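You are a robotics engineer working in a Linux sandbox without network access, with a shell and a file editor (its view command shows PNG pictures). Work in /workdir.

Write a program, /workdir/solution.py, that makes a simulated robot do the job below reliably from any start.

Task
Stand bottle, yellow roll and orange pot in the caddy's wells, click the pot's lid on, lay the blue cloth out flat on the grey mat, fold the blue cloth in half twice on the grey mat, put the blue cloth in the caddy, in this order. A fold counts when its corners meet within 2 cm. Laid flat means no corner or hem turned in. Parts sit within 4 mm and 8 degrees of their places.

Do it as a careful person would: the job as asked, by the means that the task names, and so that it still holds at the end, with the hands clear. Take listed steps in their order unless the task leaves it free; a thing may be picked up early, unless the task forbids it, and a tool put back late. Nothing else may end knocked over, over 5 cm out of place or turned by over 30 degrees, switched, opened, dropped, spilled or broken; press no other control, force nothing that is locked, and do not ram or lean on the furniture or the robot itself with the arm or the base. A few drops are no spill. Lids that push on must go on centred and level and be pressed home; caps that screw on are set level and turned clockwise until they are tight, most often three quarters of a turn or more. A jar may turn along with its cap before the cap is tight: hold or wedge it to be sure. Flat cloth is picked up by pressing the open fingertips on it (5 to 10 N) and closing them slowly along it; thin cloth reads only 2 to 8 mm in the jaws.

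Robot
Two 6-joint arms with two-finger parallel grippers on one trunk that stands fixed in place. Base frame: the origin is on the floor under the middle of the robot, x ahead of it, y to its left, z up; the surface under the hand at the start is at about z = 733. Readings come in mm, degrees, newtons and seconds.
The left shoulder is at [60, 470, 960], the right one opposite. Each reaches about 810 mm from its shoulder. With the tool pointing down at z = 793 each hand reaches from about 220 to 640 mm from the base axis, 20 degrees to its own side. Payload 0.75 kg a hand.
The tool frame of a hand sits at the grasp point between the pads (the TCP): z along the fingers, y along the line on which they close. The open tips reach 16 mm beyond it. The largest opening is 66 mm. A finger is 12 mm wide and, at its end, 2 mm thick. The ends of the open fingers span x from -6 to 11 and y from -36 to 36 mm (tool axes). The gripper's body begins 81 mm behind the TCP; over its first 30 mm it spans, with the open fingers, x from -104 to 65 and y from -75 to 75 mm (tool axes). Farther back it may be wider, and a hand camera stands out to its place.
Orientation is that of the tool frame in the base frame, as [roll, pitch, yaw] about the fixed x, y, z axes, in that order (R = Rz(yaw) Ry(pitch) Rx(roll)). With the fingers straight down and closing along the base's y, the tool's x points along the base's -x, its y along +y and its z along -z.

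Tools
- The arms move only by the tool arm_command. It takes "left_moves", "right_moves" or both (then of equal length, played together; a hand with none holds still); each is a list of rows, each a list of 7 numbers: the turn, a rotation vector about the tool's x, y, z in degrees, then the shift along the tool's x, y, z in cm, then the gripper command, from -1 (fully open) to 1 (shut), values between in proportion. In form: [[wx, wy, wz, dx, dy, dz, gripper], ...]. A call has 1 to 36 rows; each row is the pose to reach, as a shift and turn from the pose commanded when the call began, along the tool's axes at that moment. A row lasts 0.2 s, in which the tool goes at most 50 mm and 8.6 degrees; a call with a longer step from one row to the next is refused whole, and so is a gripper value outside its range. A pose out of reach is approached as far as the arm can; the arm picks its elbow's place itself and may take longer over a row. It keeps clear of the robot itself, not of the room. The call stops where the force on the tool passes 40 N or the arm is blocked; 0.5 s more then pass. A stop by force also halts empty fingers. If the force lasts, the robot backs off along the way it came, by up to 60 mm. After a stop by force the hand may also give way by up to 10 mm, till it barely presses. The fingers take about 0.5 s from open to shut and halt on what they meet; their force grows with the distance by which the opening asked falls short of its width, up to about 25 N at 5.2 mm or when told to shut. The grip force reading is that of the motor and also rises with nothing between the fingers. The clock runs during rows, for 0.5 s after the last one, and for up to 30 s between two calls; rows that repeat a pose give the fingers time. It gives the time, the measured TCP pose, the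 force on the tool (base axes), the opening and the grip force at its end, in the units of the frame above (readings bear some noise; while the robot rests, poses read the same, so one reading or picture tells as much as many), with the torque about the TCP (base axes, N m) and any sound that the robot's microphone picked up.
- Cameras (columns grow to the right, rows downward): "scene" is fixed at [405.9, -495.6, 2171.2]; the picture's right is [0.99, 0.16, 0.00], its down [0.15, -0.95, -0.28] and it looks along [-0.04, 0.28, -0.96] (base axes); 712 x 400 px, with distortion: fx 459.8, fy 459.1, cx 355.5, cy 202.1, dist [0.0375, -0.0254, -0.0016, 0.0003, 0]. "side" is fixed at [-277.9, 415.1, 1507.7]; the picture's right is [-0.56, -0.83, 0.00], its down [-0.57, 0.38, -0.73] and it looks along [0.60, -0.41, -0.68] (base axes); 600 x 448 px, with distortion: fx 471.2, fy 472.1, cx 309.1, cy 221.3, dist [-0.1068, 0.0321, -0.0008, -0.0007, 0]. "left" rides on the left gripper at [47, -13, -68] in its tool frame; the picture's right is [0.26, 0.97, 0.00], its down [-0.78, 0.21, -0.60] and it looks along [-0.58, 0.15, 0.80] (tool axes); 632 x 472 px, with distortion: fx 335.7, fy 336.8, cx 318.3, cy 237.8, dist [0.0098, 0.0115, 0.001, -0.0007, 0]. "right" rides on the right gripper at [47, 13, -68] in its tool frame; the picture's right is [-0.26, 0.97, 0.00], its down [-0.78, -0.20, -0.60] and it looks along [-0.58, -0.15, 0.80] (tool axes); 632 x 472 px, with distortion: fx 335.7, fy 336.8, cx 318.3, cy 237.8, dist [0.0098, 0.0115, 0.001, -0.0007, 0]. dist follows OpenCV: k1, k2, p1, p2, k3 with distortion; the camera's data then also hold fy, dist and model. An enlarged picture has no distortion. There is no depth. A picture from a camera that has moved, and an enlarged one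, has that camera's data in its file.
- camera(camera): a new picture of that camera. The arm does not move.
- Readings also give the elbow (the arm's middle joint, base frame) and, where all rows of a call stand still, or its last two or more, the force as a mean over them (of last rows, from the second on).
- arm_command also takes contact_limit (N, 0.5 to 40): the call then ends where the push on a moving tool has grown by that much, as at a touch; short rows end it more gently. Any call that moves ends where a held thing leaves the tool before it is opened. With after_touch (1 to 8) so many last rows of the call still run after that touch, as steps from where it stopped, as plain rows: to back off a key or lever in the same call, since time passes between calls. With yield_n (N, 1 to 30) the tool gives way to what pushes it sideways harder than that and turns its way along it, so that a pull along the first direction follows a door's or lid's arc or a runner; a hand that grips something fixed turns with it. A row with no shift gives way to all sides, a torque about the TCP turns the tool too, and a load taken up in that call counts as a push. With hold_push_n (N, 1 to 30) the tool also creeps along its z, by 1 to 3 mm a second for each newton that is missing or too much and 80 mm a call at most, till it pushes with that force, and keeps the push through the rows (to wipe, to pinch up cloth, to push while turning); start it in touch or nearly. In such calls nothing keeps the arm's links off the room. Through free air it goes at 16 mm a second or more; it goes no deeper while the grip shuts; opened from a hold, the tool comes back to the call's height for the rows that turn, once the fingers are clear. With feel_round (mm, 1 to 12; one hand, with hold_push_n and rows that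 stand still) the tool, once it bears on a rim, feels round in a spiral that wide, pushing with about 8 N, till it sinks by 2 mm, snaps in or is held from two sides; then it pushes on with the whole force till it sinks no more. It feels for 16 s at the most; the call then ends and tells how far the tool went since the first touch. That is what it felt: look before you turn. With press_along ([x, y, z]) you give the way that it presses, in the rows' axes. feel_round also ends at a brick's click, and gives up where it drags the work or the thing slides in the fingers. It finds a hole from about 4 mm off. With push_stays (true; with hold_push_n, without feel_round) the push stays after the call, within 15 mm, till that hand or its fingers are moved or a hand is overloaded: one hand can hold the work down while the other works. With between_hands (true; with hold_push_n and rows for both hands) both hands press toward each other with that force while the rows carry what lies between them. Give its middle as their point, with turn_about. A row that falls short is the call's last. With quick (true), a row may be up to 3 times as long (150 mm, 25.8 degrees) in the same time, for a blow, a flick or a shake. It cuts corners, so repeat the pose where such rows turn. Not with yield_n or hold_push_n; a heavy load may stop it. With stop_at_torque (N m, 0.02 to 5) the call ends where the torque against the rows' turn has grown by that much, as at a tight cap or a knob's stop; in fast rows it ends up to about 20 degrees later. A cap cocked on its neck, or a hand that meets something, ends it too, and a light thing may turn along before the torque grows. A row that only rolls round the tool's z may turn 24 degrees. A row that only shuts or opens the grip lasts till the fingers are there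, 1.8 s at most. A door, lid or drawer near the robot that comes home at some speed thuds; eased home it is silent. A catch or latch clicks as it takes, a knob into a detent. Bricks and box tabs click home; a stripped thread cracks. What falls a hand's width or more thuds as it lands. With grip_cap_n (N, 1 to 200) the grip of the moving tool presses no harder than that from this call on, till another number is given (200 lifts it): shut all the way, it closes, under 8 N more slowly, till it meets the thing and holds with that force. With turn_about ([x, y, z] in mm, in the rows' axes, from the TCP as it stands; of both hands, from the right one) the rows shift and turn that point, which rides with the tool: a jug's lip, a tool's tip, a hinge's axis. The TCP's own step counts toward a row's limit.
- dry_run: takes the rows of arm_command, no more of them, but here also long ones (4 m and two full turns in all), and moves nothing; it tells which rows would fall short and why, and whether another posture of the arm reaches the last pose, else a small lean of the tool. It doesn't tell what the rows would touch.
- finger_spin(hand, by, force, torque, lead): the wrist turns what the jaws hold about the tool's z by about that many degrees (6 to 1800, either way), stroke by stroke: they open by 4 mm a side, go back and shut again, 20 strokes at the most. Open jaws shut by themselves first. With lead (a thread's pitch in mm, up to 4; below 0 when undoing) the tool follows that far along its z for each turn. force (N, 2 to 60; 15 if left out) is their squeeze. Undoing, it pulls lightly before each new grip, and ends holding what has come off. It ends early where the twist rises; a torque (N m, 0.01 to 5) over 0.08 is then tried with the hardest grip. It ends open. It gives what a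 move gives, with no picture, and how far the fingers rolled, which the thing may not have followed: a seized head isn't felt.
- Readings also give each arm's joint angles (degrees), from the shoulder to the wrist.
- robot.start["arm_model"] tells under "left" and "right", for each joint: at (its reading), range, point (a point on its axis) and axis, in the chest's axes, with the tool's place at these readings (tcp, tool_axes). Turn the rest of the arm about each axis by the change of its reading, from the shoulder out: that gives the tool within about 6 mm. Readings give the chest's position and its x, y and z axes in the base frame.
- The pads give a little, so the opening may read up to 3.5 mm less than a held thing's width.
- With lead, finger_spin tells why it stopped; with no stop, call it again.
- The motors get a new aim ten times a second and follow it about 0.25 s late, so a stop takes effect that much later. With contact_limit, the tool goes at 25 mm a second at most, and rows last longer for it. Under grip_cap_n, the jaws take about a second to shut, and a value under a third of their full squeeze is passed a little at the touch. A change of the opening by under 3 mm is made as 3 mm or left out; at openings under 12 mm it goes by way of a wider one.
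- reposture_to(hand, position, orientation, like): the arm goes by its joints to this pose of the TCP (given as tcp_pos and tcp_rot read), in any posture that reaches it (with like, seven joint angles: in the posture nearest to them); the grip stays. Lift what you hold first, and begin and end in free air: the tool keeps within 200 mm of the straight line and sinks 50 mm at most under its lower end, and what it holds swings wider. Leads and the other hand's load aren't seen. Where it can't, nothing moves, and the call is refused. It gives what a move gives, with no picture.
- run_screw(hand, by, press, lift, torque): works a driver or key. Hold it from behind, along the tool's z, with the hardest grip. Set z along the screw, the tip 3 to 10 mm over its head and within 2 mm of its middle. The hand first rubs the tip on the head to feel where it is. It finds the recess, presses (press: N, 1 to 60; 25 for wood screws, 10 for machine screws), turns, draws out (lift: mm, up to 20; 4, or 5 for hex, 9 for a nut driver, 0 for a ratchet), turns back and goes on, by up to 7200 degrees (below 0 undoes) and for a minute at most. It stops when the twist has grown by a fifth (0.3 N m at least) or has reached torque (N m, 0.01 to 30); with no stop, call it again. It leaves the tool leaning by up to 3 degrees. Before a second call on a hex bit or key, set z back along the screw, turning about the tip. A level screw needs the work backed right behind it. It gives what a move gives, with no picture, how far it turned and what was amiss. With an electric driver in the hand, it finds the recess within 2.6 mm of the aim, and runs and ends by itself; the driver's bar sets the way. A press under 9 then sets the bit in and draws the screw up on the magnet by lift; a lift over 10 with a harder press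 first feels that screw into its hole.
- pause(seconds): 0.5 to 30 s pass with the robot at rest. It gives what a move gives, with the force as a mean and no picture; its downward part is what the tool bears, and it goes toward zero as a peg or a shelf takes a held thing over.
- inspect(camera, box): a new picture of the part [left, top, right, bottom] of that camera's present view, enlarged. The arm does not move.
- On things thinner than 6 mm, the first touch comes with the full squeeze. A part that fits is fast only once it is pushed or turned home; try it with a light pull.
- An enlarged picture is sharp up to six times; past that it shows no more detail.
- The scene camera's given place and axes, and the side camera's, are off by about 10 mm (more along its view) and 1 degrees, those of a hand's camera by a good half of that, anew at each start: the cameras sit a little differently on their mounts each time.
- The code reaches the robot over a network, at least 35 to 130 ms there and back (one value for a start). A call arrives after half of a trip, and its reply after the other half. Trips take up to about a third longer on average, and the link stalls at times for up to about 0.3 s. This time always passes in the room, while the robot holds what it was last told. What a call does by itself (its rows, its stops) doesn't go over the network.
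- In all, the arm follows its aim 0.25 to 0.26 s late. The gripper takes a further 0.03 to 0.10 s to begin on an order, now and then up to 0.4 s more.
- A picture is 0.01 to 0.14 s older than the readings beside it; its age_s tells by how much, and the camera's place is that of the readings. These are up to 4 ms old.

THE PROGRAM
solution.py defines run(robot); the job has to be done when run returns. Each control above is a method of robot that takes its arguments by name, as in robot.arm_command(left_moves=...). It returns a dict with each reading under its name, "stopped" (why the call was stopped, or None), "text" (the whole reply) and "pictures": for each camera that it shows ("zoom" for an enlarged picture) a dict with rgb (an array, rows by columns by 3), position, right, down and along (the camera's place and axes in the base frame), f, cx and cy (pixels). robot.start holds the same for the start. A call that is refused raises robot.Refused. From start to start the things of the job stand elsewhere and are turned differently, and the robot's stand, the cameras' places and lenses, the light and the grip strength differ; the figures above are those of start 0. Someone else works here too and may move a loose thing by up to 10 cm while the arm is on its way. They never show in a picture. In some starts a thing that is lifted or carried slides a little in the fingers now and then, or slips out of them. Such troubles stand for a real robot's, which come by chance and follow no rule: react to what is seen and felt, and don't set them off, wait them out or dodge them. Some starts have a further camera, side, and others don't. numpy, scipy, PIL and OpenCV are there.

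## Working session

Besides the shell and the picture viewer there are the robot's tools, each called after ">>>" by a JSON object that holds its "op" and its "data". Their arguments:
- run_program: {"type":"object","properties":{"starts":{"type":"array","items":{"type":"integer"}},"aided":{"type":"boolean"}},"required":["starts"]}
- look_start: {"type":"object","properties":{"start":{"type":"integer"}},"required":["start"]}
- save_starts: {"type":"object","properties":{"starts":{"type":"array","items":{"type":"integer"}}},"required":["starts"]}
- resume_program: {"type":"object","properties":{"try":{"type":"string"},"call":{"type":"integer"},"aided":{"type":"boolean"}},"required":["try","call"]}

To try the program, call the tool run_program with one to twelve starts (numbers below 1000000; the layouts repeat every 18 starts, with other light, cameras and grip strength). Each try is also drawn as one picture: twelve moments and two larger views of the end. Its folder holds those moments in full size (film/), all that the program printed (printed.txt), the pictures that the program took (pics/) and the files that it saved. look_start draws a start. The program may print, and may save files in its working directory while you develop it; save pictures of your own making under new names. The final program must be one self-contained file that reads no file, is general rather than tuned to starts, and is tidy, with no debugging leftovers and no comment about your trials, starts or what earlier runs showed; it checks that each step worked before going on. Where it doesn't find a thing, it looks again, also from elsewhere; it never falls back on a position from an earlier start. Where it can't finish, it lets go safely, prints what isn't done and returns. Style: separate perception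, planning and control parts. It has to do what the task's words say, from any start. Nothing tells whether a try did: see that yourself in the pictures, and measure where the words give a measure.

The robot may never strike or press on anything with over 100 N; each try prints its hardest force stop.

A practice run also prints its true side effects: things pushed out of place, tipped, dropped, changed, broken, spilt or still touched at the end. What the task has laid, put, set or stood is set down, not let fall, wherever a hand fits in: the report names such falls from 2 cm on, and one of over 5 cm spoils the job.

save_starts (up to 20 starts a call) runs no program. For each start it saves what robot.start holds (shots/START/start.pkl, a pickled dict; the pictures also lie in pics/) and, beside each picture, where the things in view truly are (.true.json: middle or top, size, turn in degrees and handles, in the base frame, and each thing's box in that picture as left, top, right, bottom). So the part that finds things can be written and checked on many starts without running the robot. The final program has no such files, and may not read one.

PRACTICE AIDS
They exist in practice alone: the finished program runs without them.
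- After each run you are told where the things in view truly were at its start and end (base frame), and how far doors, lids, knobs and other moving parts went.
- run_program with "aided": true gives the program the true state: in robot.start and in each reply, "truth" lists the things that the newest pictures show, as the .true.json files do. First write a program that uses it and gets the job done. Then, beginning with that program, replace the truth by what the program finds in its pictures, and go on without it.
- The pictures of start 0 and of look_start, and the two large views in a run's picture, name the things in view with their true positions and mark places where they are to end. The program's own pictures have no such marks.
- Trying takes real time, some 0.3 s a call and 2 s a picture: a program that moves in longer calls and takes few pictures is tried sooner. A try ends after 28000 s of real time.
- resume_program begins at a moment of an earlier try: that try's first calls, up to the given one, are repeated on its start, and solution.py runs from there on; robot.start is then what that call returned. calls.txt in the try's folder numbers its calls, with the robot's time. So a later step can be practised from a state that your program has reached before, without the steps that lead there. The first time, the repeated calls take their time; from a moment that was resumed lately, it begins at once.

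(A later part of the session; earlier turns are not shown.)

View /workdir/pics/m.png

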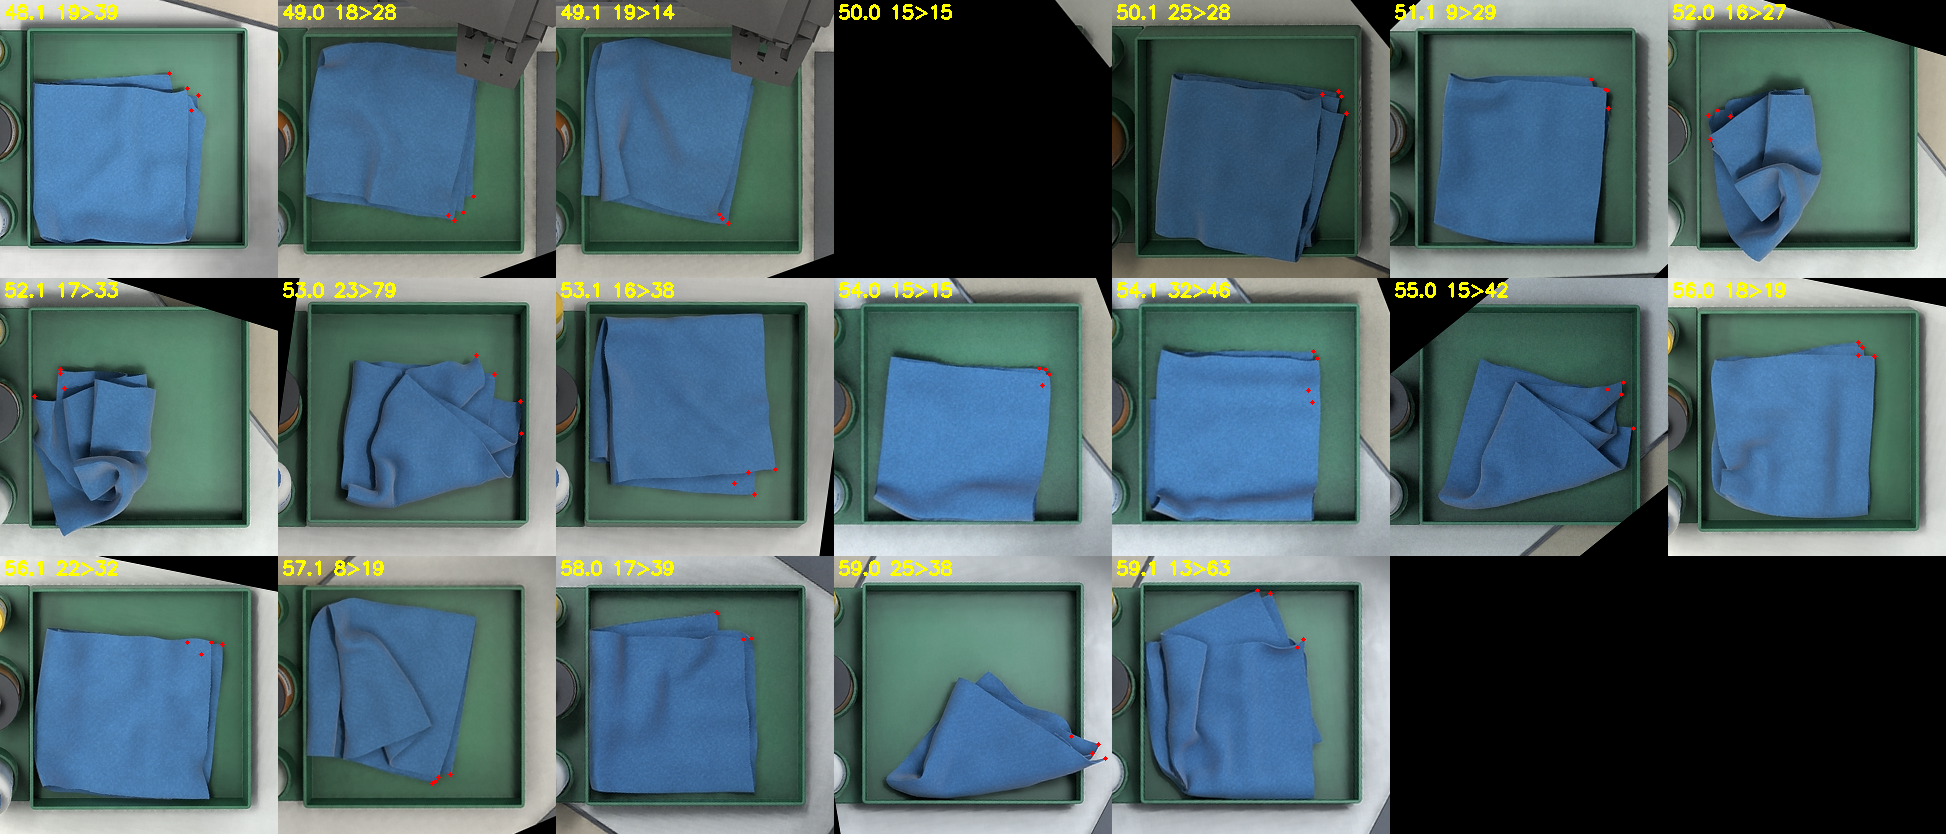

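```bash
cd /workdir; ls; wc -l src/*; cat build.py
```

```text
build.py
cl.sh
dev
last.sh
m2.sh
montage.py
pics
runs
seq.sh
shots
solution.py
sp.sh
src
src_bak1
src_bak2
src_bak3
src_bak4
src_bak5
src_bak6
src_bak7
start0
    31 src/00_head.py
   208 src/10_geometry.py
   176 src/20_views.py
    49 src/22_colour.py
   170 src/25_calibration.py
   236 src/27_parts.py
   168 src/30_cloth_sight.py
   193 src/40_planning.py
   603 src/45_cloth_planning.py
   222 src/50_control.py
    62 src/60_setup.py
   329 src/70_parts.py
   244 src/80_cloth.py
    43 src/90_job.py
  2734 total
import glob,sys
src=''.join(open(f).read() for f in sorted(glob.glob('/workdir/src/*.py')))
open('/workdir/dev/sol.py','w').write(src)
if len(sys.argv)>1:
    src+=open('/workdir/dev/hooks.py').read()+open(sys.argv[1]).read()
open('/workdir/solution.py','w').write(src.rstrip()+'\n')
```

```bash
cd /workdir; cat src/80_cloth.py
```

```text
# =============================================================================
# Control: holding the cloth
# =============================================================================

class ClothHands:
    """Pinching, carrying, stretching and letting go of the cloth."""

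    PRESS = 6.5

    def __init__(self, rig):
        self.rig = rig

    @staticmethod
    def holds(arm):
        return arm.aim_opening < 1 and arm.opening > 0.6

    def _close(self, pinches, height):
        rig = self.rig
        rig.travel({p.arm: p.pose(CLOTH_Z + 40) for p in pinches}, height=height, opening=pinches[0].jaws.opening)
        rig.play({p.arm: [(p.arm.aim, p.jaws.opening)] for p in pinches})
        rig.touch_down({p.arm: p.pose() for p in pinches}, self.PRESS)
        for rows in (9, 4, 4):
            tracks = {p.arm: [(p.closing_pose(width), width) for width in np.linspace(p.arm.opening, 0, rows + 1)[1:]]
                      for p in pinches}
            if rig.play(tracks, hold_push_n=self.PRESS):
                break

    def _lift_all_layers(self, pinch):
        """Lift the pinch, making it anew while it leaves a layer lying; whether it came to hold them all."""
        for again in range(4):
            if again:
                self.put_back([pinch])
                self._close([pinch], 0)
            self.rig.lift_off({pinch.arm: pinch.lifted_pose()})
            if self.holds(pinch.arm) and cloth_share(self.rig.hand_view(pinch.arm), pinch.jaws.swept()) < 0.3:
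                return True
        return False

    def pinch(self, pinches, layered=None):
        """Take hold with each hand, the layered pinch leaving no layer behind; where that fails, all let go."""
        self._close(pinches, 880)
        whole = not layered or self._lift_all_layers(layered)
        self.rig.lift_off({p.arm: p.lifted_pose() for p in pinches if p is not layered})
        held = whole and all(self.holds(p.arm) for p in pinches)
        if not held:
            self.put_back(pinches)
        return held

    def put_back(self, pinches):
        self.rig.move({p.arm: shifted(p.pose(CLOTH_Z + 4, 0), at_height(p.jaws.held - p.jaws.anchor, 0)) for p in pinches},
                      speed=60, pressing=True)
        self.release([p.arm for p in pinches], -unit(sum(p.jaws.way for p in pinches) + 1e-6))

    def carry(self, stops, speed=150.0, **options):
        """Go through stops that give a pose for each arm; whether the hands still hold the cloth."""
        arms = list(stops[0])
        if not self.rig.move({arm: [stop[arm] for stop in stops] for arm in arms}, speed=speed, rest=1, **options):
            self.rig.move(stops[-1], speed=speed, rest=1, **options)
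        return all(map(self.holds, arms))

    def stretch(self, bar, middle, z, way, longest):
        """Draw the hands apart till the cloth holds them back, and leave the bar just that long."""
        rig, step, reached = self.rig, 7.0, None
        while bar.length < longest and all(map(self.holds, bar.arms)):
            bar.length += step
            rig.move(bar.poses(middle, z, way), speed=60, rest=1, pressing=True)
            before, reached = reached, norm(rig.left.tips - rig.right.tips)
            if before is not None and reached - before < 0.45 * step:
                bar.length = reached - 1.0
                break

    def release(self, arms, along, sweep=SWEEP):
        """Open so that the held hem falls on along the way, then lift the fingers off."""
        steps = ((0.1, 0, 8), (0.25, 0, 16), (0.5, 0, 30), (0.5, 0, 30), (0.8, 3, 30), (1, 14, 30), (1, 45, 40))
        self.rig.play({arm: [(within_reach(arm, shifted(arm.aim, at_height(out * sweep * along, up))), width)
                             for out, up, width in steps] for arm in arms}, pressing=True)

    def lay(self, lay, obstacles):
        """Pinch the cloth, hang it up and lay it down; False if it couldn't be pinched."""
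        if not self.pinch(lay.pinches):
            return False
        bar = Bar(lay.pinches, obstacles, None if len(lay.pinches) == 2 else lay.pinches[0].yaw + 150)
        self.carry(lay.lifting(bar), speed=200)
        self.stretch(bar, lay.start, lay.top, lay.way, lay.longest)
        self.carry(lay.stops(bar), pressing=True)
        self.release(bar.arms, lay.along)
        return True

    def comb(self, stroke):
        rig, arm, widest = self.rig, stroke.arm, stroke.jaws.opening
        rig.travel({arm: stroke.pose(CLOTH_Z + 40, 0)}, height=880, opening=0)
        rig.touch_down({arm: stroke.pose(CLOTH_Z, 0)}, 5.0)
        rig.play({arm: [(stroke.pose(CLOTH_Z + 5, width), width) for width in np.linspace(0, widest, 13)[1:]]}, hold_push_n=5.0)
        rig.lift_off({arm: stroke.pose(CLOTH_Z + 40)})

    def stow(self, stowing):
        """Take the pinched cloth to the tray and lay it down there."""
        stops = stowing.way_in()
        if self.carry(stowing.way_over(), speed=120) and self.carry(stops[:-2], speed=70):
            self.carry(stops[-2:], speed=70)
            self.rig.settle(stops[-1], 3.0, tries=2)
        self.release([stowing.arm], heading(stowing.way), -10.0)

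    def slide(self, stops):
        """Slide the cloth along under the shut fingertips."""
        rig, arms = self.rig, list(stops[0])
        rig.travel(raised(stops[0], 40 * UP), height=880, opening=0)
        rig.touch_down(raised(stops[0], 2 * UP), 3.0)
        rig.play({arm: [(shifted(stop[arm], 7 * UP), 0) for stop in stops[1:]] for arm in arms}, hold_push_n=3.0)
        rig.lift_off({arm: shifted(arm.aim, 50 * UP) for arm in arms})


# =============================================================================
# Control: spreading, folding and stowing the cloth
# =============================================================================

class ClothWork:
    def __init__(self, rig, table):
        self.rig, self.table, self.mat, self.hands = rig, table, table.mat, ClothHands(rig)

    def look(self):
        """With the arms out of the way, find the cloth and the caddy."""
        rig, mat, table = self.rig, self.mat, self.table
        park(rig)
        table.cloth_posts = []
        table.follow_caddy()
        low = np.array([205, table.caddy.point(TRAY_CENTRE)[1] - 160])
        high = mat.centre + (MAT_SIDE / 2 + WALL_BEYOND_MAT, 480)
        for camera in rig.fixed_views:
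            cloth = find_cloth(table.zone_view((low, high), camera), low, high)
            if cloth:
                return self._sight(cloth.outline.min(0) - 30, cloth.outline.max(0) + 30, camera) or cloth
        raise Failure("the cloth was not found")

    def _sight(self, low, high, camera="scene"):
        view = self.rig.close_up(box_points((low[0], high[0]), (low[1], high[1]), (CLOTH_Z, CLOTH_Z), 1000), camera)
        return find_cloth(view, low, high)

    def spread(self, turns=30):
        planner = SpreadPlanner(self.rig.arms, self.mat)
        nearly = 0
        for _ in range(turns):
            cloth = self.look()
            obstacles, stroke = self.table.obstacles(), None
            if cloth.spread > 0.93:
                quad = Quad(cloth)
                if is_flat(quad, min(nearly / 3, 1.0)) and is_on_mat(cloth, self.mat):
                    return quad
                stroke = planner.plan_combing(quad, obstacles)
                nearly += not stroke
            if stroke:
                self.hands.comb(stroke)
            else:
                lay = planner.plan(cloth, obstacles)
                planner.note(lay, self.hands.lay(lay, obstacles))
        raise Failure("the cloth could not be laid flat")

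    def _follow(self, fold, bar):
        """Let the fold's target follow the corners that the hands' cameras see; how far they have gone."""
        offsets = np.array([find_corner(self.rig.hand_view(arm), fold.target[end], heading(fold.way), fold.outward(end))
                            for end, arm in enumerate(bar.arms)])
        fold.follow(offsets)
        return np.nan_to_num(offsets)

    def _fold(self, fold):
        """Make the fold, lifting it off and laying it anew while it drags the lower layer along; whether it came out even."""
        hands = self.hands
        bar = Bar(fold.pinches, self.table.obstacles())
        hands.carry(fold.drawing_stops(bar), speed=90)
        around = np.concatenate([fold.target + 50 * fold.across, fold.target - 75 * fold.across])
        cloth = self._sight(around.min(0) - 35, around.max(0) + 35)
        if cloth:
            fold.aim_again(cloth)
        for again in range(4):
            if again:
                hands.carry(fold.arch_stops(bar)[-2::-1], speed=100, pressing=True)
            hands.carry(fold.arch_stops(bar)[:-1], speed=100, pressing=True)
            aside = self._follow(fold, bar)[fold.end, 1]
            hands.carry(fold.arch_stops(bar)[-1:], speed=60, pressing=True)
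            dragged = self._follow(fold, bar)[:, 0]
            if dragged.mean() < 4 and abs(aside) < 6:
                break
            fold.lifts += 0.6 * max(dragged.mean(), 0)
        hands.release(bar.arms, heading(fold.way))
        return dragged.max() < 8

    def _folded(self, sides):
        quad = Quad(self.look())
        return quad if is_folded(quad, sides) else None

    def fold(self, quad, layers, end):
        """Fold the near half on to the far one; the new outline if the layers came out even."""
        for _ in range(4):
            fold = Fold(quad, layers, end, self.mat)
            if not fold.plan(self.rig.arms, self.table.obstacles()):
                return None
            if self.hands.pinch(fold.pinches, fold.pinches[end] if layers == 2 else None):
                self._fold(fold)
                return self._folded((HALF_SIDE, CLOTH_SIDE / layers))
            quad = Quad(self.look())
            if not (is_flat(quad, 1.0) if layers == 1 else is_folded(quad, (CLOTH_SIDE, HALF_SIDE))):
                return None
        return None

    def turn(self, quad, end):
        turn = plan_turn(self.rig.arms, quad, end, self.mat, self.table.obstacles())
        if not turn:
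            return None
        self.hands.slide(turn.stops())
        return self._folded((CLOTH_SIDE, HALF_SIDE))

    def fold_twice(self, quad, end):
        """Fold the flat cloth in half, turn it and fold it again; the outline of the folded cloth if all came out even."""
        quad = self.fold(quad, 1, end)
        quad = quad and self.turn(quad, end)
        return quad and self.fold(quad, 2, end)

    def stow(self, quad, end):
        """Lay the folded cloth in the tray; whether it lies wholly inside and is still folded."""
        table, hands = self.table, self.hands
        for _ in range(4):
            stowing = plan_stowing(self.rig.right, quad, end, table.caddy, table.obstacles())
            if stowing and hands.pinch([stowing.pinch]):
                if table.caddy_stayed():
                    hands.stow(stowing)
                else:
                    hands.put_back([stowing.pinch])
            quad = Quad(self.look())
            if not (is_packed(quad) and is_on_mat(quad.cloth, self.mat)):
                break
        return is_packed(quad) and overhang(quad.cloth, table.caddy) < 12

    def pack(self, rounds=6):
        """Spread, fold and stow the cloth, beginning anew whenever a step comes out badly."""
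        for _ in range(rounds):
            quad = self.spread()
            end = uncovered_end(quad)
            quad = self.fold_twice(quad, end)
            if quad and self.stow(quad, end):
                return
            print("The cloth is not neatly folded; spreading it again")
        raise Failure("the cloth would not stay neatly folded")
```

```bash
cd /workdir; cat src/45_cloth_planning.py | head -330
```

```text
# =============================================================================
# Planning: holds on the cloth
# =============================================================================

HALF_SIDE = CLOTH_SIDE / 2
FLAP = 14.0
HEM_DEPTH = 18.0
CORNER_INSET = 16.0
SWEEP = 20.0
NO_PLAN = (np.inf, None)


def cheapest(plans):
    """Of (cost, plan) pairs, the one that costs least."""
    return min(plans, key=lambda plan: plan[0], default=NO_PLAN)


def by_cost(plans):
    return sorted(plans, key=lambda plan: plan[0])


def tips_pose(tips, yaw, lean):
    pose = hand_pose(tips, yaw, lean)
    return shifted(pose, -pose[:3, :3] @ TIPS)


def holding_pose(arm, tips, yaw, lean, obstacles):
    """The hand with its tips at the point, leaning out as far as the arm's length and the wall ask."""
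    outward = heading(arm.kinematics.azimuth(tips))
    for more in range(0, 91, 2):
        pose = tips_pose(tips, yaw, lean + more * outward)
        if arm.kinematics.reaches(pose, 14) and obstacles.wall_clearance(apply(pose, HAND_BODY)) > 10:
            return pose
    return within_reach(arm, tips_pose(tips, yaw, lean + 60 * outward))


class Jaws:
    """How the fingertips take the cloth at a point of its edge, closing along the given way.

    The inner finger pins the cloth at the anchor. The outer one, rolled down to the mat, meets the edge
    and then rises with it, so that the hem stands up between the pads as a flap and makes no loop.
    """

    THICKNESS = 2.3

    def __init__(self, edge, way, depth):
        self.edge, self.way, self.depth = edge, way, depth
        self.anchor, self.opening = edge + depth * way, depth + 13

    @property
    def held(self):
        """The point of the cloth that comes to be at the fingertips."""
        return self.edge + FLAP * self.way

    def middle(self, opening):
        return self.anchor - self.way * opening / 2

    def level(self, opening):
        """The roll that has one finger on the cloth and the other on the mat."""
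        return min(13.0, math.degrees(math.atan2(self.THICKNESS, opening + 2)))

    def roll(self, opening):
        return np.interp(self.depth - opening, (2, 7, self.depth - 7, self.depth),
                         (self.level(max(opening, self.depth - 2)), -6, -6, 6))

    def swept(self):
        """Points of the mat that are bare once the hem has been lifted and drawn back."""
        patch = plan_grid((-12, -22), (6, 22), 1.0).reshape(-1, 2)
        return apply(plan_pose(self.anchor, bearing(self.way), CLOTH_Z), at_height(patch, 0))


class WadJaws(Jaws):
    """Jaws that gather the closed corner of the folded cloth whole."""

    THICKNESS = 4.35

    @property
    def held(self):
        return self.anchor

    def roll(self, opening):
        return self.level(opening)


class FaceJaws(WadJaws):
    """Jaws that raise a pleat in the midst of the cloth."""

    THICKNESS = 0.0


class CombJaws(Jaws):
    """Jaws that open instead: the inner finger pins the cloth, and the outer one strokes out what is turned in."""

    def __init__(self, dent, point, way):
        super().__init__(point + dent * way, way, dent + 8)
        self.opening = min(2 * dent + 24, 62)

    def roll(self, opening):
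        return -math.degrees(math.atan2(1.2, max(opening, 8) + 2))


class Pinch:
    """One hand's way of putting the jaws on the cloth."""

    def __init__(self, arm, jaws, yaw, lean):
        self.arm, self.jaws, self.yaw, self.lean = arm, jaws, yaw, lean

    def pose(self, z=CLOTH_Z, opening=None):
        jaws = self.jaws
        opening = jaws.opening if opening is None else opening
        return tips_pose(at_height(jaws.middle(opening), z), self.yaw,
                         self.lean * heading(self.yaw) + jaws.roll(opening) * jaws.way)

    def closing_pose(self, opening):
        """The pose to aim at while pressing and closing: a pressing arm gives way along its reach and its lean."""
        drift = 6 * heading(self.arm.kinematics.azimuth(at_height(self.jaws.anchor, 0))) + 0.3 * self.lean * heading(self.yaw)
        closed = np.clip(2.5 - 2.5 * opening / self.jaws.opening, 0, 1)
        return shifted(self.pose(CLOTH_Z + 5, opening), at_height(-closed * drift, 0))

    def lifted_pose(self):
        return shifted(self.pose(CLOTH_Z + 42, 0), at_height(22 * self.jaws.way, 0))

    def is_possible(self, obstacles):
        poses = [self.pose(CLOTH_Z - 10, width) for width in (self.jaws.opening, 9, 0)] + [self.pose(CLOTH_Z + 40)]
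        return (all(self.arm.kinematics.reaches(pose, 10) for pose in poses)
                and all(obstacles.hand_clearance(self.pose(CLOTH_Z, width), width + 10) > 5 for width in (self.jaws.opening, 0))
                and trunk_clearance(poses[0]) > 0)


def hem_jaws(cloth, point, along, depth=HEM_DEPTH):
    """Ways to set the jaws across the hem at the point, each with its cost."""
    inward = left_of(along) * np.sign(left_of(along) @ (cloth.centre - point))
    ways = [(turn, heading(bearing(inward) + turn)) for turn in (0, 15, -15, 30, -30)]
    return [(0.8 * abs(turn), Jaws(cloth.entry(point, way), way, depth)) for turn, way in ways]


def tip_jaws(cloth, tip, misses):
    return hem_jaws(cloth, tip.point, left_of(tip.inward), HEM_DEPTH + 1 + 3 * misses)


def plan_pinches(arm, jaws_plans, facing, obstacles, most=40):
    """The cheapest pinches that the arm can make with such jaws, upright and facing that way if it may be."""
    plans = [(cost + 0.2 * abs(lean) + 0.012 * lean ** 2 + 0.15 * abs(wrap(yaw - facing)), Pinch(arm, jaws, yaw, lean))
             for cost, jaws in jaws_plans for yaw in (bearing(jaws.way) + 90, bearing(jaws.way) - 90)
             for lean in range(-36, 41, 4)]
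    return list(itertools.islice((plan for plan in by_cost(plans) if plan[1].is_possible(obstacles)), most))


def plan_pair(lefts, rights, serves=lambda pinches: True):
    """The cost and the pinches of the cheapest pair that leaves room between the hands and serves its purpose."""
    pairs = by_cost((left[0] + right[0], (left[1], right[1])) for left in lefts for right in rights)
    roomy = (pair for pair in pairs if room_between([pinch.pose() for pinch in pair[1]]) > 10)
    return next((pair for pair in itertools.islice(roomy, 25) if serves(pair[1])), NO_PLAN)


class Bar:
    """The edge by which one hand or both carry the cloth. Its way is square to it, with the left hand on its left."""

    CHANGES = range(-16, 29, 4)

    def __init__(self, pinches, obstacles, way=None):
        self.pinches, self.obstacles = pinches, obstacles
        self.arms = [pinch.arm for pinch in pinches]
        first, last = pinches[0].jaws.held, pinches[-1].jaws.held
        self.middle, self.length = (first + last) / 2, norm(last - first)
        self.way = bearing(last - first) + 90 if way is None else way
        self.room = np.inf

    def _hand(self, pinch, middle, z, way, change):
        """A hand's pose, leaning in by so much more than it did when it pinched, and how far it clears the table's things."""
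        inward, turn = pinch.arm.side * heading(way - 90), wrap(pinch.yaw - self.way)
        lean = pinch.lean * heading(way + turn) + change * inward
        pose = holding_pose(pinch.arm, at_height(middle - self.length / 2 * inward, z), way + turn, lean, self.obstacles)
        return pose, self.obstacles.hand_clearance(pose, 30)

    def poses(self, middle, z, way, beyond=0.0):
        """The hands' poses, in a posture that also serves so far on along the way; the least room is noted."""
        shift, hands, best = beyond * heading(way), {}, (-np.inf, None)
        for changes in sorted(itertools.product(self.CHANGES, repeat=len(self.arms)), key=lambda c: np.dot(c, c)):
            for key in set(zip(self.pinches, changes)) - set(hands):
                hands[key] = self._hand(key[0], middle + shift, z, way, key[1])
            poses, rooms = zip(*(hands[key] for key in zip(self.pinches, changes)))
            if min(rooms) > best[0]:
                best = max(best, (min(*rooms, room_between(poses) - 4), poses), key=lambda plan: plan[0])
            if best[0] > 8:
                break
        self.room = min(self.room, best[0])
        return {arm: shifted(pose, -at_height(shift, 0)) for arm, pose in zip(self.arms, best[1])}


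def raised(stop, shift):
    return {arm: shifted(pose, shift) for arm, pose in stop.items()}


# =============================================================================
# Planning: spreading the cloth
# =============================================================================

def flat_place(mat):
    """Where the middle of the spread cloth is to lie: within reach, clear of the wall, a side near both arms."""
    return mat.point(np.clip(445 - mat.centre[0], -22, 12), 22 if mat.centre[1] > 0 else -8)


def is_flat(quad, leeway):
    """Whether the outline is the whole cloth's; a leeway of 1 lets slight wrinkles pass."""
    return (quad.lengths.min() > CLOTH_SIDE - 7 - 5 * leeway and quad.skew < 4.5 + 4 * leeway
            and quad.blunt.max() < 6 + 2 * leeway and quad.waviness < 6 + 2 * leeway and quad.cloth.spread > 0.95)


def is_on_mat(cloth, mat):
    return np.abs(mat.local(cloth.outline)).max() < MAT_SIDE / 2


class Lay:
    """One turn at spreading: the cloth is pinched, hung up and laid down along a way, its lower edge trailing."""

    def __init__(self, kind, end, way, drop, drag, longest=0.0, backwards=False):
        self.kind, self.end, self.way, self.drop, self.longest = kind, end, way, drop, longest
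        self.along = heading(way + 180 * backwards)
        self.start, self.top = end - (drop + drag) * self.along, MAT_Z + drop + 25
        self.pinches = None

    def by(self, pinches):
        self.pinches = pinches
        return self if pinches else None

    def lifting(self, bar):
        """Up till the cloth hangs clear, and only then across."""
        over = np.array([min(bar.middle[0], 470), bar.middle[1]])
        return [bar.poses(bar.middle, 880, bar.way), bar.poses(over, self.top, bar.way + wrap(self.way - bar.way) / 2),
                bar.poses(self.start, self.top, self.way)]

    def landing(self, bar):
        return bar.poses(self.end, MAT_Z + 6, self.way, SWEEP * (self.along @ heading(self.way)))

    def stops(self, bar):
        touching, last = self.start + 65 * self.along, self.landing(bar)
        stops = [(self.start, self.top), (self.start, self.top - 15), (touching, self.top - 45),
                 ((touching + self.end) / 2 - 5 * self.along, MAT_Z + self.drop / 2 - 6)]
        return [bar.poses(xy, z, self.way) for xy, z in stops] + [raised(last, at_height(-14 * self.along, 6)), last]

    def is_possible(self, pinches, obstacles):
        bar = Bar(pinches, obstacles)
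        self.landing(bar)
        return bar.room > 3


class SpreadPlanner:
    """Chooses the next turn from the cloth's outline.

    Trailed by any point, a cloth ends in a true corner. Laid by its head and by a point beside that
    corner, it lies in two unequal halves, and the greater one shows a whole hem. Laid by a hem it is spread.
    Deep pinches would crease it and a pull across the threads would skew it, so there are none.
    """

    def __init__(self, arms, mat):
        self.arms, self.mat = arms, mat
        self.kinds, self.best, self.stalled, self.misses, self.combed = [None], 0.0, 0, 0, []

    def plan_combing(self, quad, obstacles):
        """A stroke over a corner or hem that is turned in and has had none since the cloth was laid, or None."""
        for dent, point, way in quad.dents():
            if 6 < dent < 30 and all(norm(point - done) > 50 for done in self.combed):
                self.combed.append(point)
                jaws = [(0.0, CombJaws(dent, point, way))]
                stroke = cheapest(plan for arm in self.arms for plan in plan_pinches(arm, jaws, bearing(way), obstacles, 1))[1]
                if stroke:
                    return stroke
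        return None

    def plan(self, cloth, obstacles):
        self.cloth, self.obstacles, last = cloth, obstacles, self.kinds[-1]
        if last == "side" and not self.misses:
            self.stalled = 0 if cloth.spread > self.best + 0.03 else self.stalled + (1 if cloth.spread > 0.85 else 3)
        self.best = max(self.best, cloth.spread)
        choices = []
        if self.stalled < 6 and self.misses < 3:
            if cloth.spread > 0.6 or last == "slant":
                choices.append(self._by_side)
            if last in ("tip", "slant", "side") and self.kinds[-2:] != ["slant", "slant"]:
                choices.append(self._by_slant)
        for choice in choices + [self._by_tip, self._by_face]:
            lay = choice()
            if lay:
                return lay
        raise Failure("the cloth lies out of both hands' reach")

    def note(self, lay, held):
        self.misses = 0 if held else self.misses + 1
        if held:
            self.kinds.append(lay.kind)
            self.combed = []
            if lay.kind != "side":
                self.best, self.stalled = 0.0, 0

    def _pair(self, lay, holds):
        """The cost and the pinches for the lay, from two holds: each a point with its ways to set the jaws."""
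        left, right = sorted(holds, key=lambda hold: -hold[0][1])
        return plan_pair(*(plan_pinches(arm, jaws, bearing(other[0] - point), self.obstacles)
                           for arm, (point, jaws), other in zip(self.arms, (left, right), (right, left))),
                         lambda pinches: lay.is_possible(pinches, self.obstacles))

    def _sides(self):
        """Pairs of corners between which a whole hem may run, each with the doubt about it."""
        cloth, sides = self.cloth, []
        for first, last in itertools.permutations(cloth.corners(150), 2):
            length, along = norm(last.point - first.point), unit(last.point - first.point)
            outside = (first.point - cloth.between(first, last)) @ left_of(along)
            crooked = np.abs(outside if cloth.spread > 0.75 else np.concatenate([outside[:50], outside[-50:], outside / 3])).max()
            if 225 < length < CLOTH_SIDE + 20 and crooked < 30:
                doubt = sum(0.5 * max(abs(corner.angle - 90) - 15, 0) for corner in (first, last))
                doubt += 0.3 * abs(CLOTH_SIDE - length) + 0.7 * crooked
                if doubt < 25 or cloth.spread > 0.6:
                    sides.append((doubt + 0.2 * abs(wrap(bearing(along) + 90)), (first.point, last.point)))
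        return by_cost(sides)

    def _by_side(self):
        """Laid forwards, the cloth is turned over, and a corner that was turned under comes to lie on top."""
        tucked = self.combed and Quad(self.cloth).blunt.max() > 8
        best, backwards = NO_PLAN, self.stalled % 2 == 0 and self.cloth.spread > 0.75 and not tucked
        end = flat_place(self.mat) + (HALF_SIDE - FLAP) * heading(self.mat.yaw + 180 * backwards)
        for doubt, (first, last) in self._sides():
            if doubt < best[0]:
                length, inset = norm(last - first), CORNER_INSET * unit(last - first)
                longest = 0.0 if length > CLOTH_SIDE - 14 else min(CLOTH_SIDE + 8, length + 45) - 2 * CORNER_INSET
                lay = Lay("side", end, self.mat.yaw, CLOTH_SIDE - FLAP, 45, longest, backwards)
                cost, pinches = self._pair(lay, [(point, hem_jaws(self.cloth, point, unit(inset)))
                                                 for point in (first + inset, last - inset)])
                best = cheapest([best, (cost + doubt, lay.by(pinches))])
        return best[1]
```

```bash
cd /workdir; sed -n 331,610p src/45_cloth_planning.py
```

```text
    def _by_slant(self):
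        """By a point far along a hem from a true corner, and by the end of the cloth opposite that corner."""
        cloth, best, slants = self.cloth, NO_PLAN, []
        for corner, sense in itertools.product(cloth.corners(125), (1, -1)):
            hem, head = cloth.straight(corner, sense)[:150], cloth.farthest_from(corner.point)
            span = norm(head.point - corner.point)
            trailed = self.kinds[-1] != "tip" or corner.point[1] < head.point[1]
            if trailed and corner.angle > 55 and len(hem) > 55 and span > 275:
                doubt = 0.6 * max(abs(corner.angle - 90) - 8, 0) + 0.4 * (150 - len(hem)) + 0.3 * max(380 - span, 0)
                slants.append((doubt, (hem, head)))
        for doubt, (hem, head) in by_cost(slants):
            if doubt < best[0]:
                lay = Lay("slant", flat_place(self.mat) + (95, 30), 0.0, 265, 60)
                cost, pinches = self._pair(lay, [(hem[-12], hem_jaws(cloth, hem[-12], unit(hem[-1] - hem[8]))),
                                                 (head.point, tip_jaws(cloth, head, self.misses))])
                best = cheapest([best, (cost + doubt, lay.by(pinches))])
        return best[1]

    def _by_tip(self):
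        """By the tip that looks most like a true corner; the right hand only brings the cloth into the left one's reach."""
        cloth = self.cloth
        tips = cloth.corners() + [cloth.corner_at(index) for index in range(0, len(cloth.outline), 60)]
        for arm in self.arms:
            plans = by_cost((cost + 0.6 * abs(tip.angle - 85) + 0.2 * tip.point[1], pinch) for tip in tips for cost, pinch in
                            plan_pinches(arm, tip_jaws(cloth, tip, self.misses), bearing(tip.inward), self.obstacles, 1))
            pinches = [pinch for _, pinch in plans[:1 + self.misses // 2]][-1:]
            if pinches and arm.side > 0:
                return Lay("tip", np.array([390.0, min(self.mat.centre[1] + 430, 400)]), 90.0, 400, 105).by(pinches)
            if pinches:
                return self._fetching(pinches)
        return None

    def _fetching(self, pinches):
        return Lay("fetch", np.array([400.0, self.mat.centre[1] + 60]), 90.0, 260, 0).by(pinches)

    def _by_face(self):
        """From within its outline, where no hem can be reached."""
        cloth = self.cloth
        spots = [spot for spot in (cloth.centre + plan_grid((-90, -90), (91, 91), 30)).reshape(-1, 2) if cloth.depth(spot) > 18]
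        jaws = [(0.3 * norm(spot - cloth.centre), FaceJaws(spot - 8 * heading(way), heading(way), 20.0))
                for spot in spots for way in range(30 * self.misses, 30 * self.misses + 180, 60)]
        plans = [plan for arm in self.arms for plan in plan_pinches(arm, jaws, 0.0, self.obstacles, 1)]
        return self._fetching([cheapest(plans)[1]]) if plans else None


# =============================================================================
# Planning: folding the cloth
# =============================================================================

def near_edge(mat):
    """How near to the robot cloth may lie on the mat with room for the hands before it."""
    return max(mat.centre[0] - 165, 295)


class Fold:
    """Both hands take the near side by its ends, draw the cloth in, and turn that side over on to the far one.

    Layers that have met don't slide on each other, so the arch's height decides where the crease comes to lie.
    Sides and lifts are kept as pairs: for the left hand's end, then for the right hand's.
    """

    # Stops of the arch, by the layers held: how far before the target side the tips are, and how high.
    ARCHES = {1: ((132, 114), (90, 96), (53, 63), (28, 32), (13, 8)),
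              2: ((132, 118), (90, 99), (53, 66), (28, 35), (14, 11))}
    DRAWN = (208, 140)
    INSIDE = 2.0

    def __init__(self, quad, layers, end, mat):
        self.quad, self.layers, self.end = quad, layers, end
        self.source, self.target = np.array(quad.side(3)), np.array(quad.side(1)[::-1])
        self.across = unit(self.target.mean(0) - self.source.mean(0))
        self.target += self.across * (near_edge(mat) + 10 + HALF_SIDE - self.target[:, 0].mean())
        self.lifts, self.pinches = np.zeros(2), None

    def plan(self, arms, obstacles):
        """Choose the pinches, the hands of the second fold with their slim sides together; whether there are any."""
        along, choices, second = unit(self.source[1] - self.source[0]), [], self.layers == 2
        for end, (arm, corner, inward) in enumerate(zip(arms, self.source, (along, -along))):
            jaws = hem_jaws(self.quad.cloth, corner + CORNER_INSET * inward, inward)
            pinches = plan_pinches(arm, jaws, bearing(inward) + 180 * second, obstacles)
            choices.append([(cost * (2 if end == self.end else 1), pinch) for cost, pinch in pinches])
        self.pinches = plan_pair(*choices, lambda pinches: self._is_possible(Bar(pinches, obstacles)))[1]
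        return self.pinches is not None

    def _is_possible(self, bar):
        self.drawing_stops(bar), self.arch_stops(bar)
        return bar.room > 3

    @property
    def way(self):
        return bearing(self.target[1] - self.target[0]) + 90

    def outward(self, end):
        return unit(self.target[end] - self.target[1 - end])

    def _over_target(self, bar):
        """Where the bar's middle belongs on the target side; the second fold is reckoned from its open end alone."""
        edge = np.mean([pinch.jaws.edge for pinch in bar.pinches], 0)
        places = [self.target[end] - (edge - self.source[end]) @ unit(self.source[1 - end] - self.source[end]) * self.outward(end)
                  for end in (0, 1)]
        return places[self.end] if self.layers == 2 else np.mean(places, 0) - self.INSIDE * self.outward(self.end)

    def drawing_stops(self, bar):
        back, height = self.DRAWN
        return [bar.poses(bar.middle, MAT_Z + 70, bar.way),
                bar.poses(self._over_target(bar) - back * self.across, MAT_Z + height, bar.way)]

    def arch_stops(self, bar):
        arch, stops = self.ARCHES[self.layers], []
        for back, height in arch:
            last = height == arch[-1][1]
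            poses = bar.poses(self._over_target(bar) - back * self.across, MAT_Z + height, self.way, SWEEP * last)
            rises = self.lifts * (not last) * height / arch[0][1]
            stops.append({arm: shifted(poses[arm], rise * UP) for arm, rise in zip(bar.arms, rises)})
        return stops

    def aim_again(self, cloth):
        """Take the target side from the outline of what still lies on the mat, where that shows it whole."""
        along = unit(self.target[1] - self.target[0])
        side = cloth.line_near(self.target[0] + 25 * along, self.target[1] - 25 * along, 45)
        corners = []
        for point in self.target:
            point = crossing(side, (point, self.across))
            corners.append(crossing(side, cloth.line_near(point - 15 * self.across, point - 55 * self.across, 35)))
        if (abs(norm(corners[1] - corners[0]) - norm(self.target[1] - self.target[0])) < 20
                and all(abs(cloth.depth(corner)) < 12 for corner in corners)):
            self.target = np.array(corners)

    def follow(self, offsets):
        """Move the target's ends by what the hands' cameras saw: so far ahead and so far outward."""
        self.target = self.target + [ahead * heading(self.way) + out * self.outward(end)
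                                     for end, (ahead, out) in enumerate(np.nan_to_num(offsets))]


def is_folded(quad, sides):
    """Whether the outline is that of even layers with such a length along x and along y."""
    excess = quad.lengths - np.tile(sides, 2)
    return -9 < excess.min() and excess.max() < 11 and quad.blunt.max() < 13 and quad.waviness < 10 and quad.skew < 8


def is_packed(quad):
    """Whether the outline is still that of the twice folded cloth, after it has been handled."""
    return 0.21 < quad.cloth.spread < 0.3 and quad.blunt.max() < 18 and quad.waviness < 14


def uncovered_end(quad):
    """The end, 0 for left and 1 for right, at which a skew cloth's near half falls short of its far half."""
    near_right, far_right, far_left, near_left = quad.corners
    return int(norm(far_left - near_right) < norm(far_right - near_left))


class Turn:
    """Both hands slide the half-folded cloth a quarter round, which brings the given end of it before the robot."""

    def __init__(self, arms, quad, end, goal, obstacles):
        self.arms, self.obstacles = arms, obstacles
        self.start, self.goal, self.yaws, self.lean = quad.corners.mean(0), goal, (0, 0), 0
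        self.yaw = bearing(quad.corners[0] - quad.corners[3]) + 90
        self.angle = (-93 if end else 93) - self.yaw
        far = np.clip(550 - goal[0], 35, 75)
        self.spots = (far, far / 2 - 142) if end else (142 - far / 2, -far)

    def poses(self, share):
        yaw, middle = self.yaw + share * self.angle, self.start + share * (self.goal - self.start)
        poses = {}
        for arm, spot, turn in zip(self.arms, self.spots, self.yaws):
            tips = at_height(middle + spot * (1 + 0.02 * share) * heading(yaw + 90), CLOTH_Z)
            poses[arm] = holding_pose(arm, tips, yaw + turn, self.lean * heading(arm.kinematics.azimuth(tips)), self.obstacles)
        return poses

    def stops(self, count=25):
        return [self.poses(share) for share in np.linspace(0, 1, count)]

    def _cost(self, stance):
        self.yaws, self.lean = stance
        stops = self.stops(5)
        room = min(min(room_between(list(stop.values())), *(self.obstacles.hand_clearance(pose, 0) for pose in stop.values()),
                       *map(trunk_clearance, stop.values())) for stop in stops)
        wound = [np.array([arm.unwound(yaw_and_lean(stop[arm])[0], stop[arm]) for stop in stops]) for arm in self.arms]
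        lean = max(norm(yaw_and_lean(pose)[1]) for stop in stops for pose in stop.values())
        return np.inf if room < 5 or np.abs(np.diff(wound)).max() > 90 else lean + self.lean - min(room, 20)

    def plan(self):
        """Choose how the hands stand to the cloth; whether they can make the turn."""
        stances = itertools.product(itertools.product(range(0, 360, 90), repeat=2), (8, 18))
        cost, (self.yaws, self.lean) = cheapest((self._cost(stance), stance) for stance in stances)
        return cost < np.inf


def plan_turn(arms, quad, end, mat, obstacles):
    """A turn to the place nearest to the robot's middle that leaves room for the second fold."""
    def serves(middle):
        strip = Cloth(middle + rectangle(HALF_SIDE, HALF_SIDE / 2))
        return Fold(Quad(strip), 2, 0, mat).plan(arms, obstacles)

    for y in (0, 15, 30, 45, 60, -15):
        goal = np.array([near_edge(mat) + HALF_SIDE + 5, y])
        turn = Turn(arms, quad, end, goal, obstacles)
        if abs(y - mat.centre[1]) < 95 and serves(goal - (0, 12)) and turn.plan():
            return turn
    return None


# =============================================================================
# Planning: laying the folded cloth in the tray
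# =============================================================================

class Stowing:
    """One hand takes the folded cloth by the corner where all layers join, and draws it in over a corner of the tray.

    The layers line up as they trail, and the rims open out the side corners.
    """

    DEPTH = 32.0
    HANGING = 195.0
    # The open corner hangs so far off the plumb line, towards the second crease.
    SWAY = 35.0
    # Stops of the way in: how far beyond the tray's middle the tips are, and how high over its floor.
    WAY_IN = ((-150, 195), (-70, 150), (0, 85), (48, 45), (85, 22), (97, 9))

    def __init__(self, pinch, caddy, way, sway, obstacles):
        self.pinch, self.arm, self.way, self.obstacles = pinch, pinch.arm, way, obstacles
        self.yaw = way + pinch.yaw - bearing(-pinch.jaws.way)
        self.places = [caddy.point(TRAY_CENTRE, FLOOR_Z + height)
                       + at_height(beyond * heading(way) - sway * np.interp(beyond, (0, 85), (1, 0)) * heading(way + 90), 0)
                       for beyond, height in self.WAY_IN]
        leans = [ahead * heading(way) + aside * heading(way + 90) for ahead in (12, 20, 28) for aside in (0, 12, -12)]
        self.lean = min(leans, key=lambda lean: norm(lean) - 6 * min(self._room(lean), 8))

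    def _stop(self, tips, yaw, lean=np.zeros(2)):
        return {self.arm: holding_pose(self.arm, tips, yaw, lean, self.obstacles)}

    def _room(self, lean):
        return min(self.obstacles.hand_clearance(self._stop(place, self.yaw, lean)[self.arm], 4) for place in self.places[-3:])

    def way_over(self):
        """Peel the cloth off the mat and carry it, hanging clear of all, to the outside of the tray."""
        jaws, yaw, start = self.pinch.jaws, self.pinch.yaw, self.places[0][:2]
        high = self.obstacles.top(np.linspace(jaws.held + 90 * jaws.way, start, 12), 60).max() + self.HANGING
        return [self._stop(at_height(jaws.held + 30 * jaws.way, MAT_Z + 70), yaw, self.pinch.lean * heading(yaw)),
                self._stop(at_height(jaws.held + 90 * jaws.way, high), yaw), self._stop(at_height(start, high), self.yaw)]

    def way_in(self):
        return [self._stop(place, self.yaw, self.lean * min(k / 3, 1)) for k, place in enumerate(self.places)]

    def cost(self):
        arm = self.arm
        poses = [stop[arm] for stop in self.way_in()]
        lean = max(norm(yaw_and_lean(pose)[1]) for pose in poses)
        turn = arm.unwound(self.yaw, poses[0]) - arm.unwound(self.pinch.yaw, self.pinch.pose())
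        cramped = max(0.0, 5 - self._room(self.lean)) + max(0.0, 7 - self.obstacles.wall_clearance(self.places[0][None]) / 10)
        return lean + 0.05 * abs(turn) + 0.03 * norm(self.places[0][:2] - self.pinch.jaws.held) + 5 * cramped


def plan_stowing(arm, quad, end, caddy, obstacles):
    """The easiest stowing that doesn't come from the side of the wells, or None."""
    corner = quad.corners[3 * end]
    inward = unit(quad.corners.mean(0) - corner)
    jaws = [(0.0, WadJaws(quad.cloth.entry(corner, inward), inward, Stowing.DEPTH))]
    wells = bearing(caddy.point((0, 0)) - caddy.point(TRAY_CENTRE))
    pinches = plan_pinches(arm, jaws, arm.kinematics.azimuth(at_height(corner, 0)), obstacles)
    each_way_round = {pinch.yaw: (cost, pinch) for cost, pinch in reversed(pinches)}.values()
    plans = [(cost, Stowing(pinch, caddy, wells + turn, Stowing.SWAY * (2 * end - 1), obstacles))
             for cost, pinch in each_way_round for turn in (45, -45)]
    return cheapest((cost + plan.cost(), plan) for cost, plan in plans)[1]


def overhang(cloth, caddy):
    """How far the cloth's outline goes beyond the tray's floor."""
    return np.abs(apply(inverse(caddy.pose), at_height(cloth.outline, 0))[:, :2] - TRAY_CENTRE).max() - TRAY_HALF
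```

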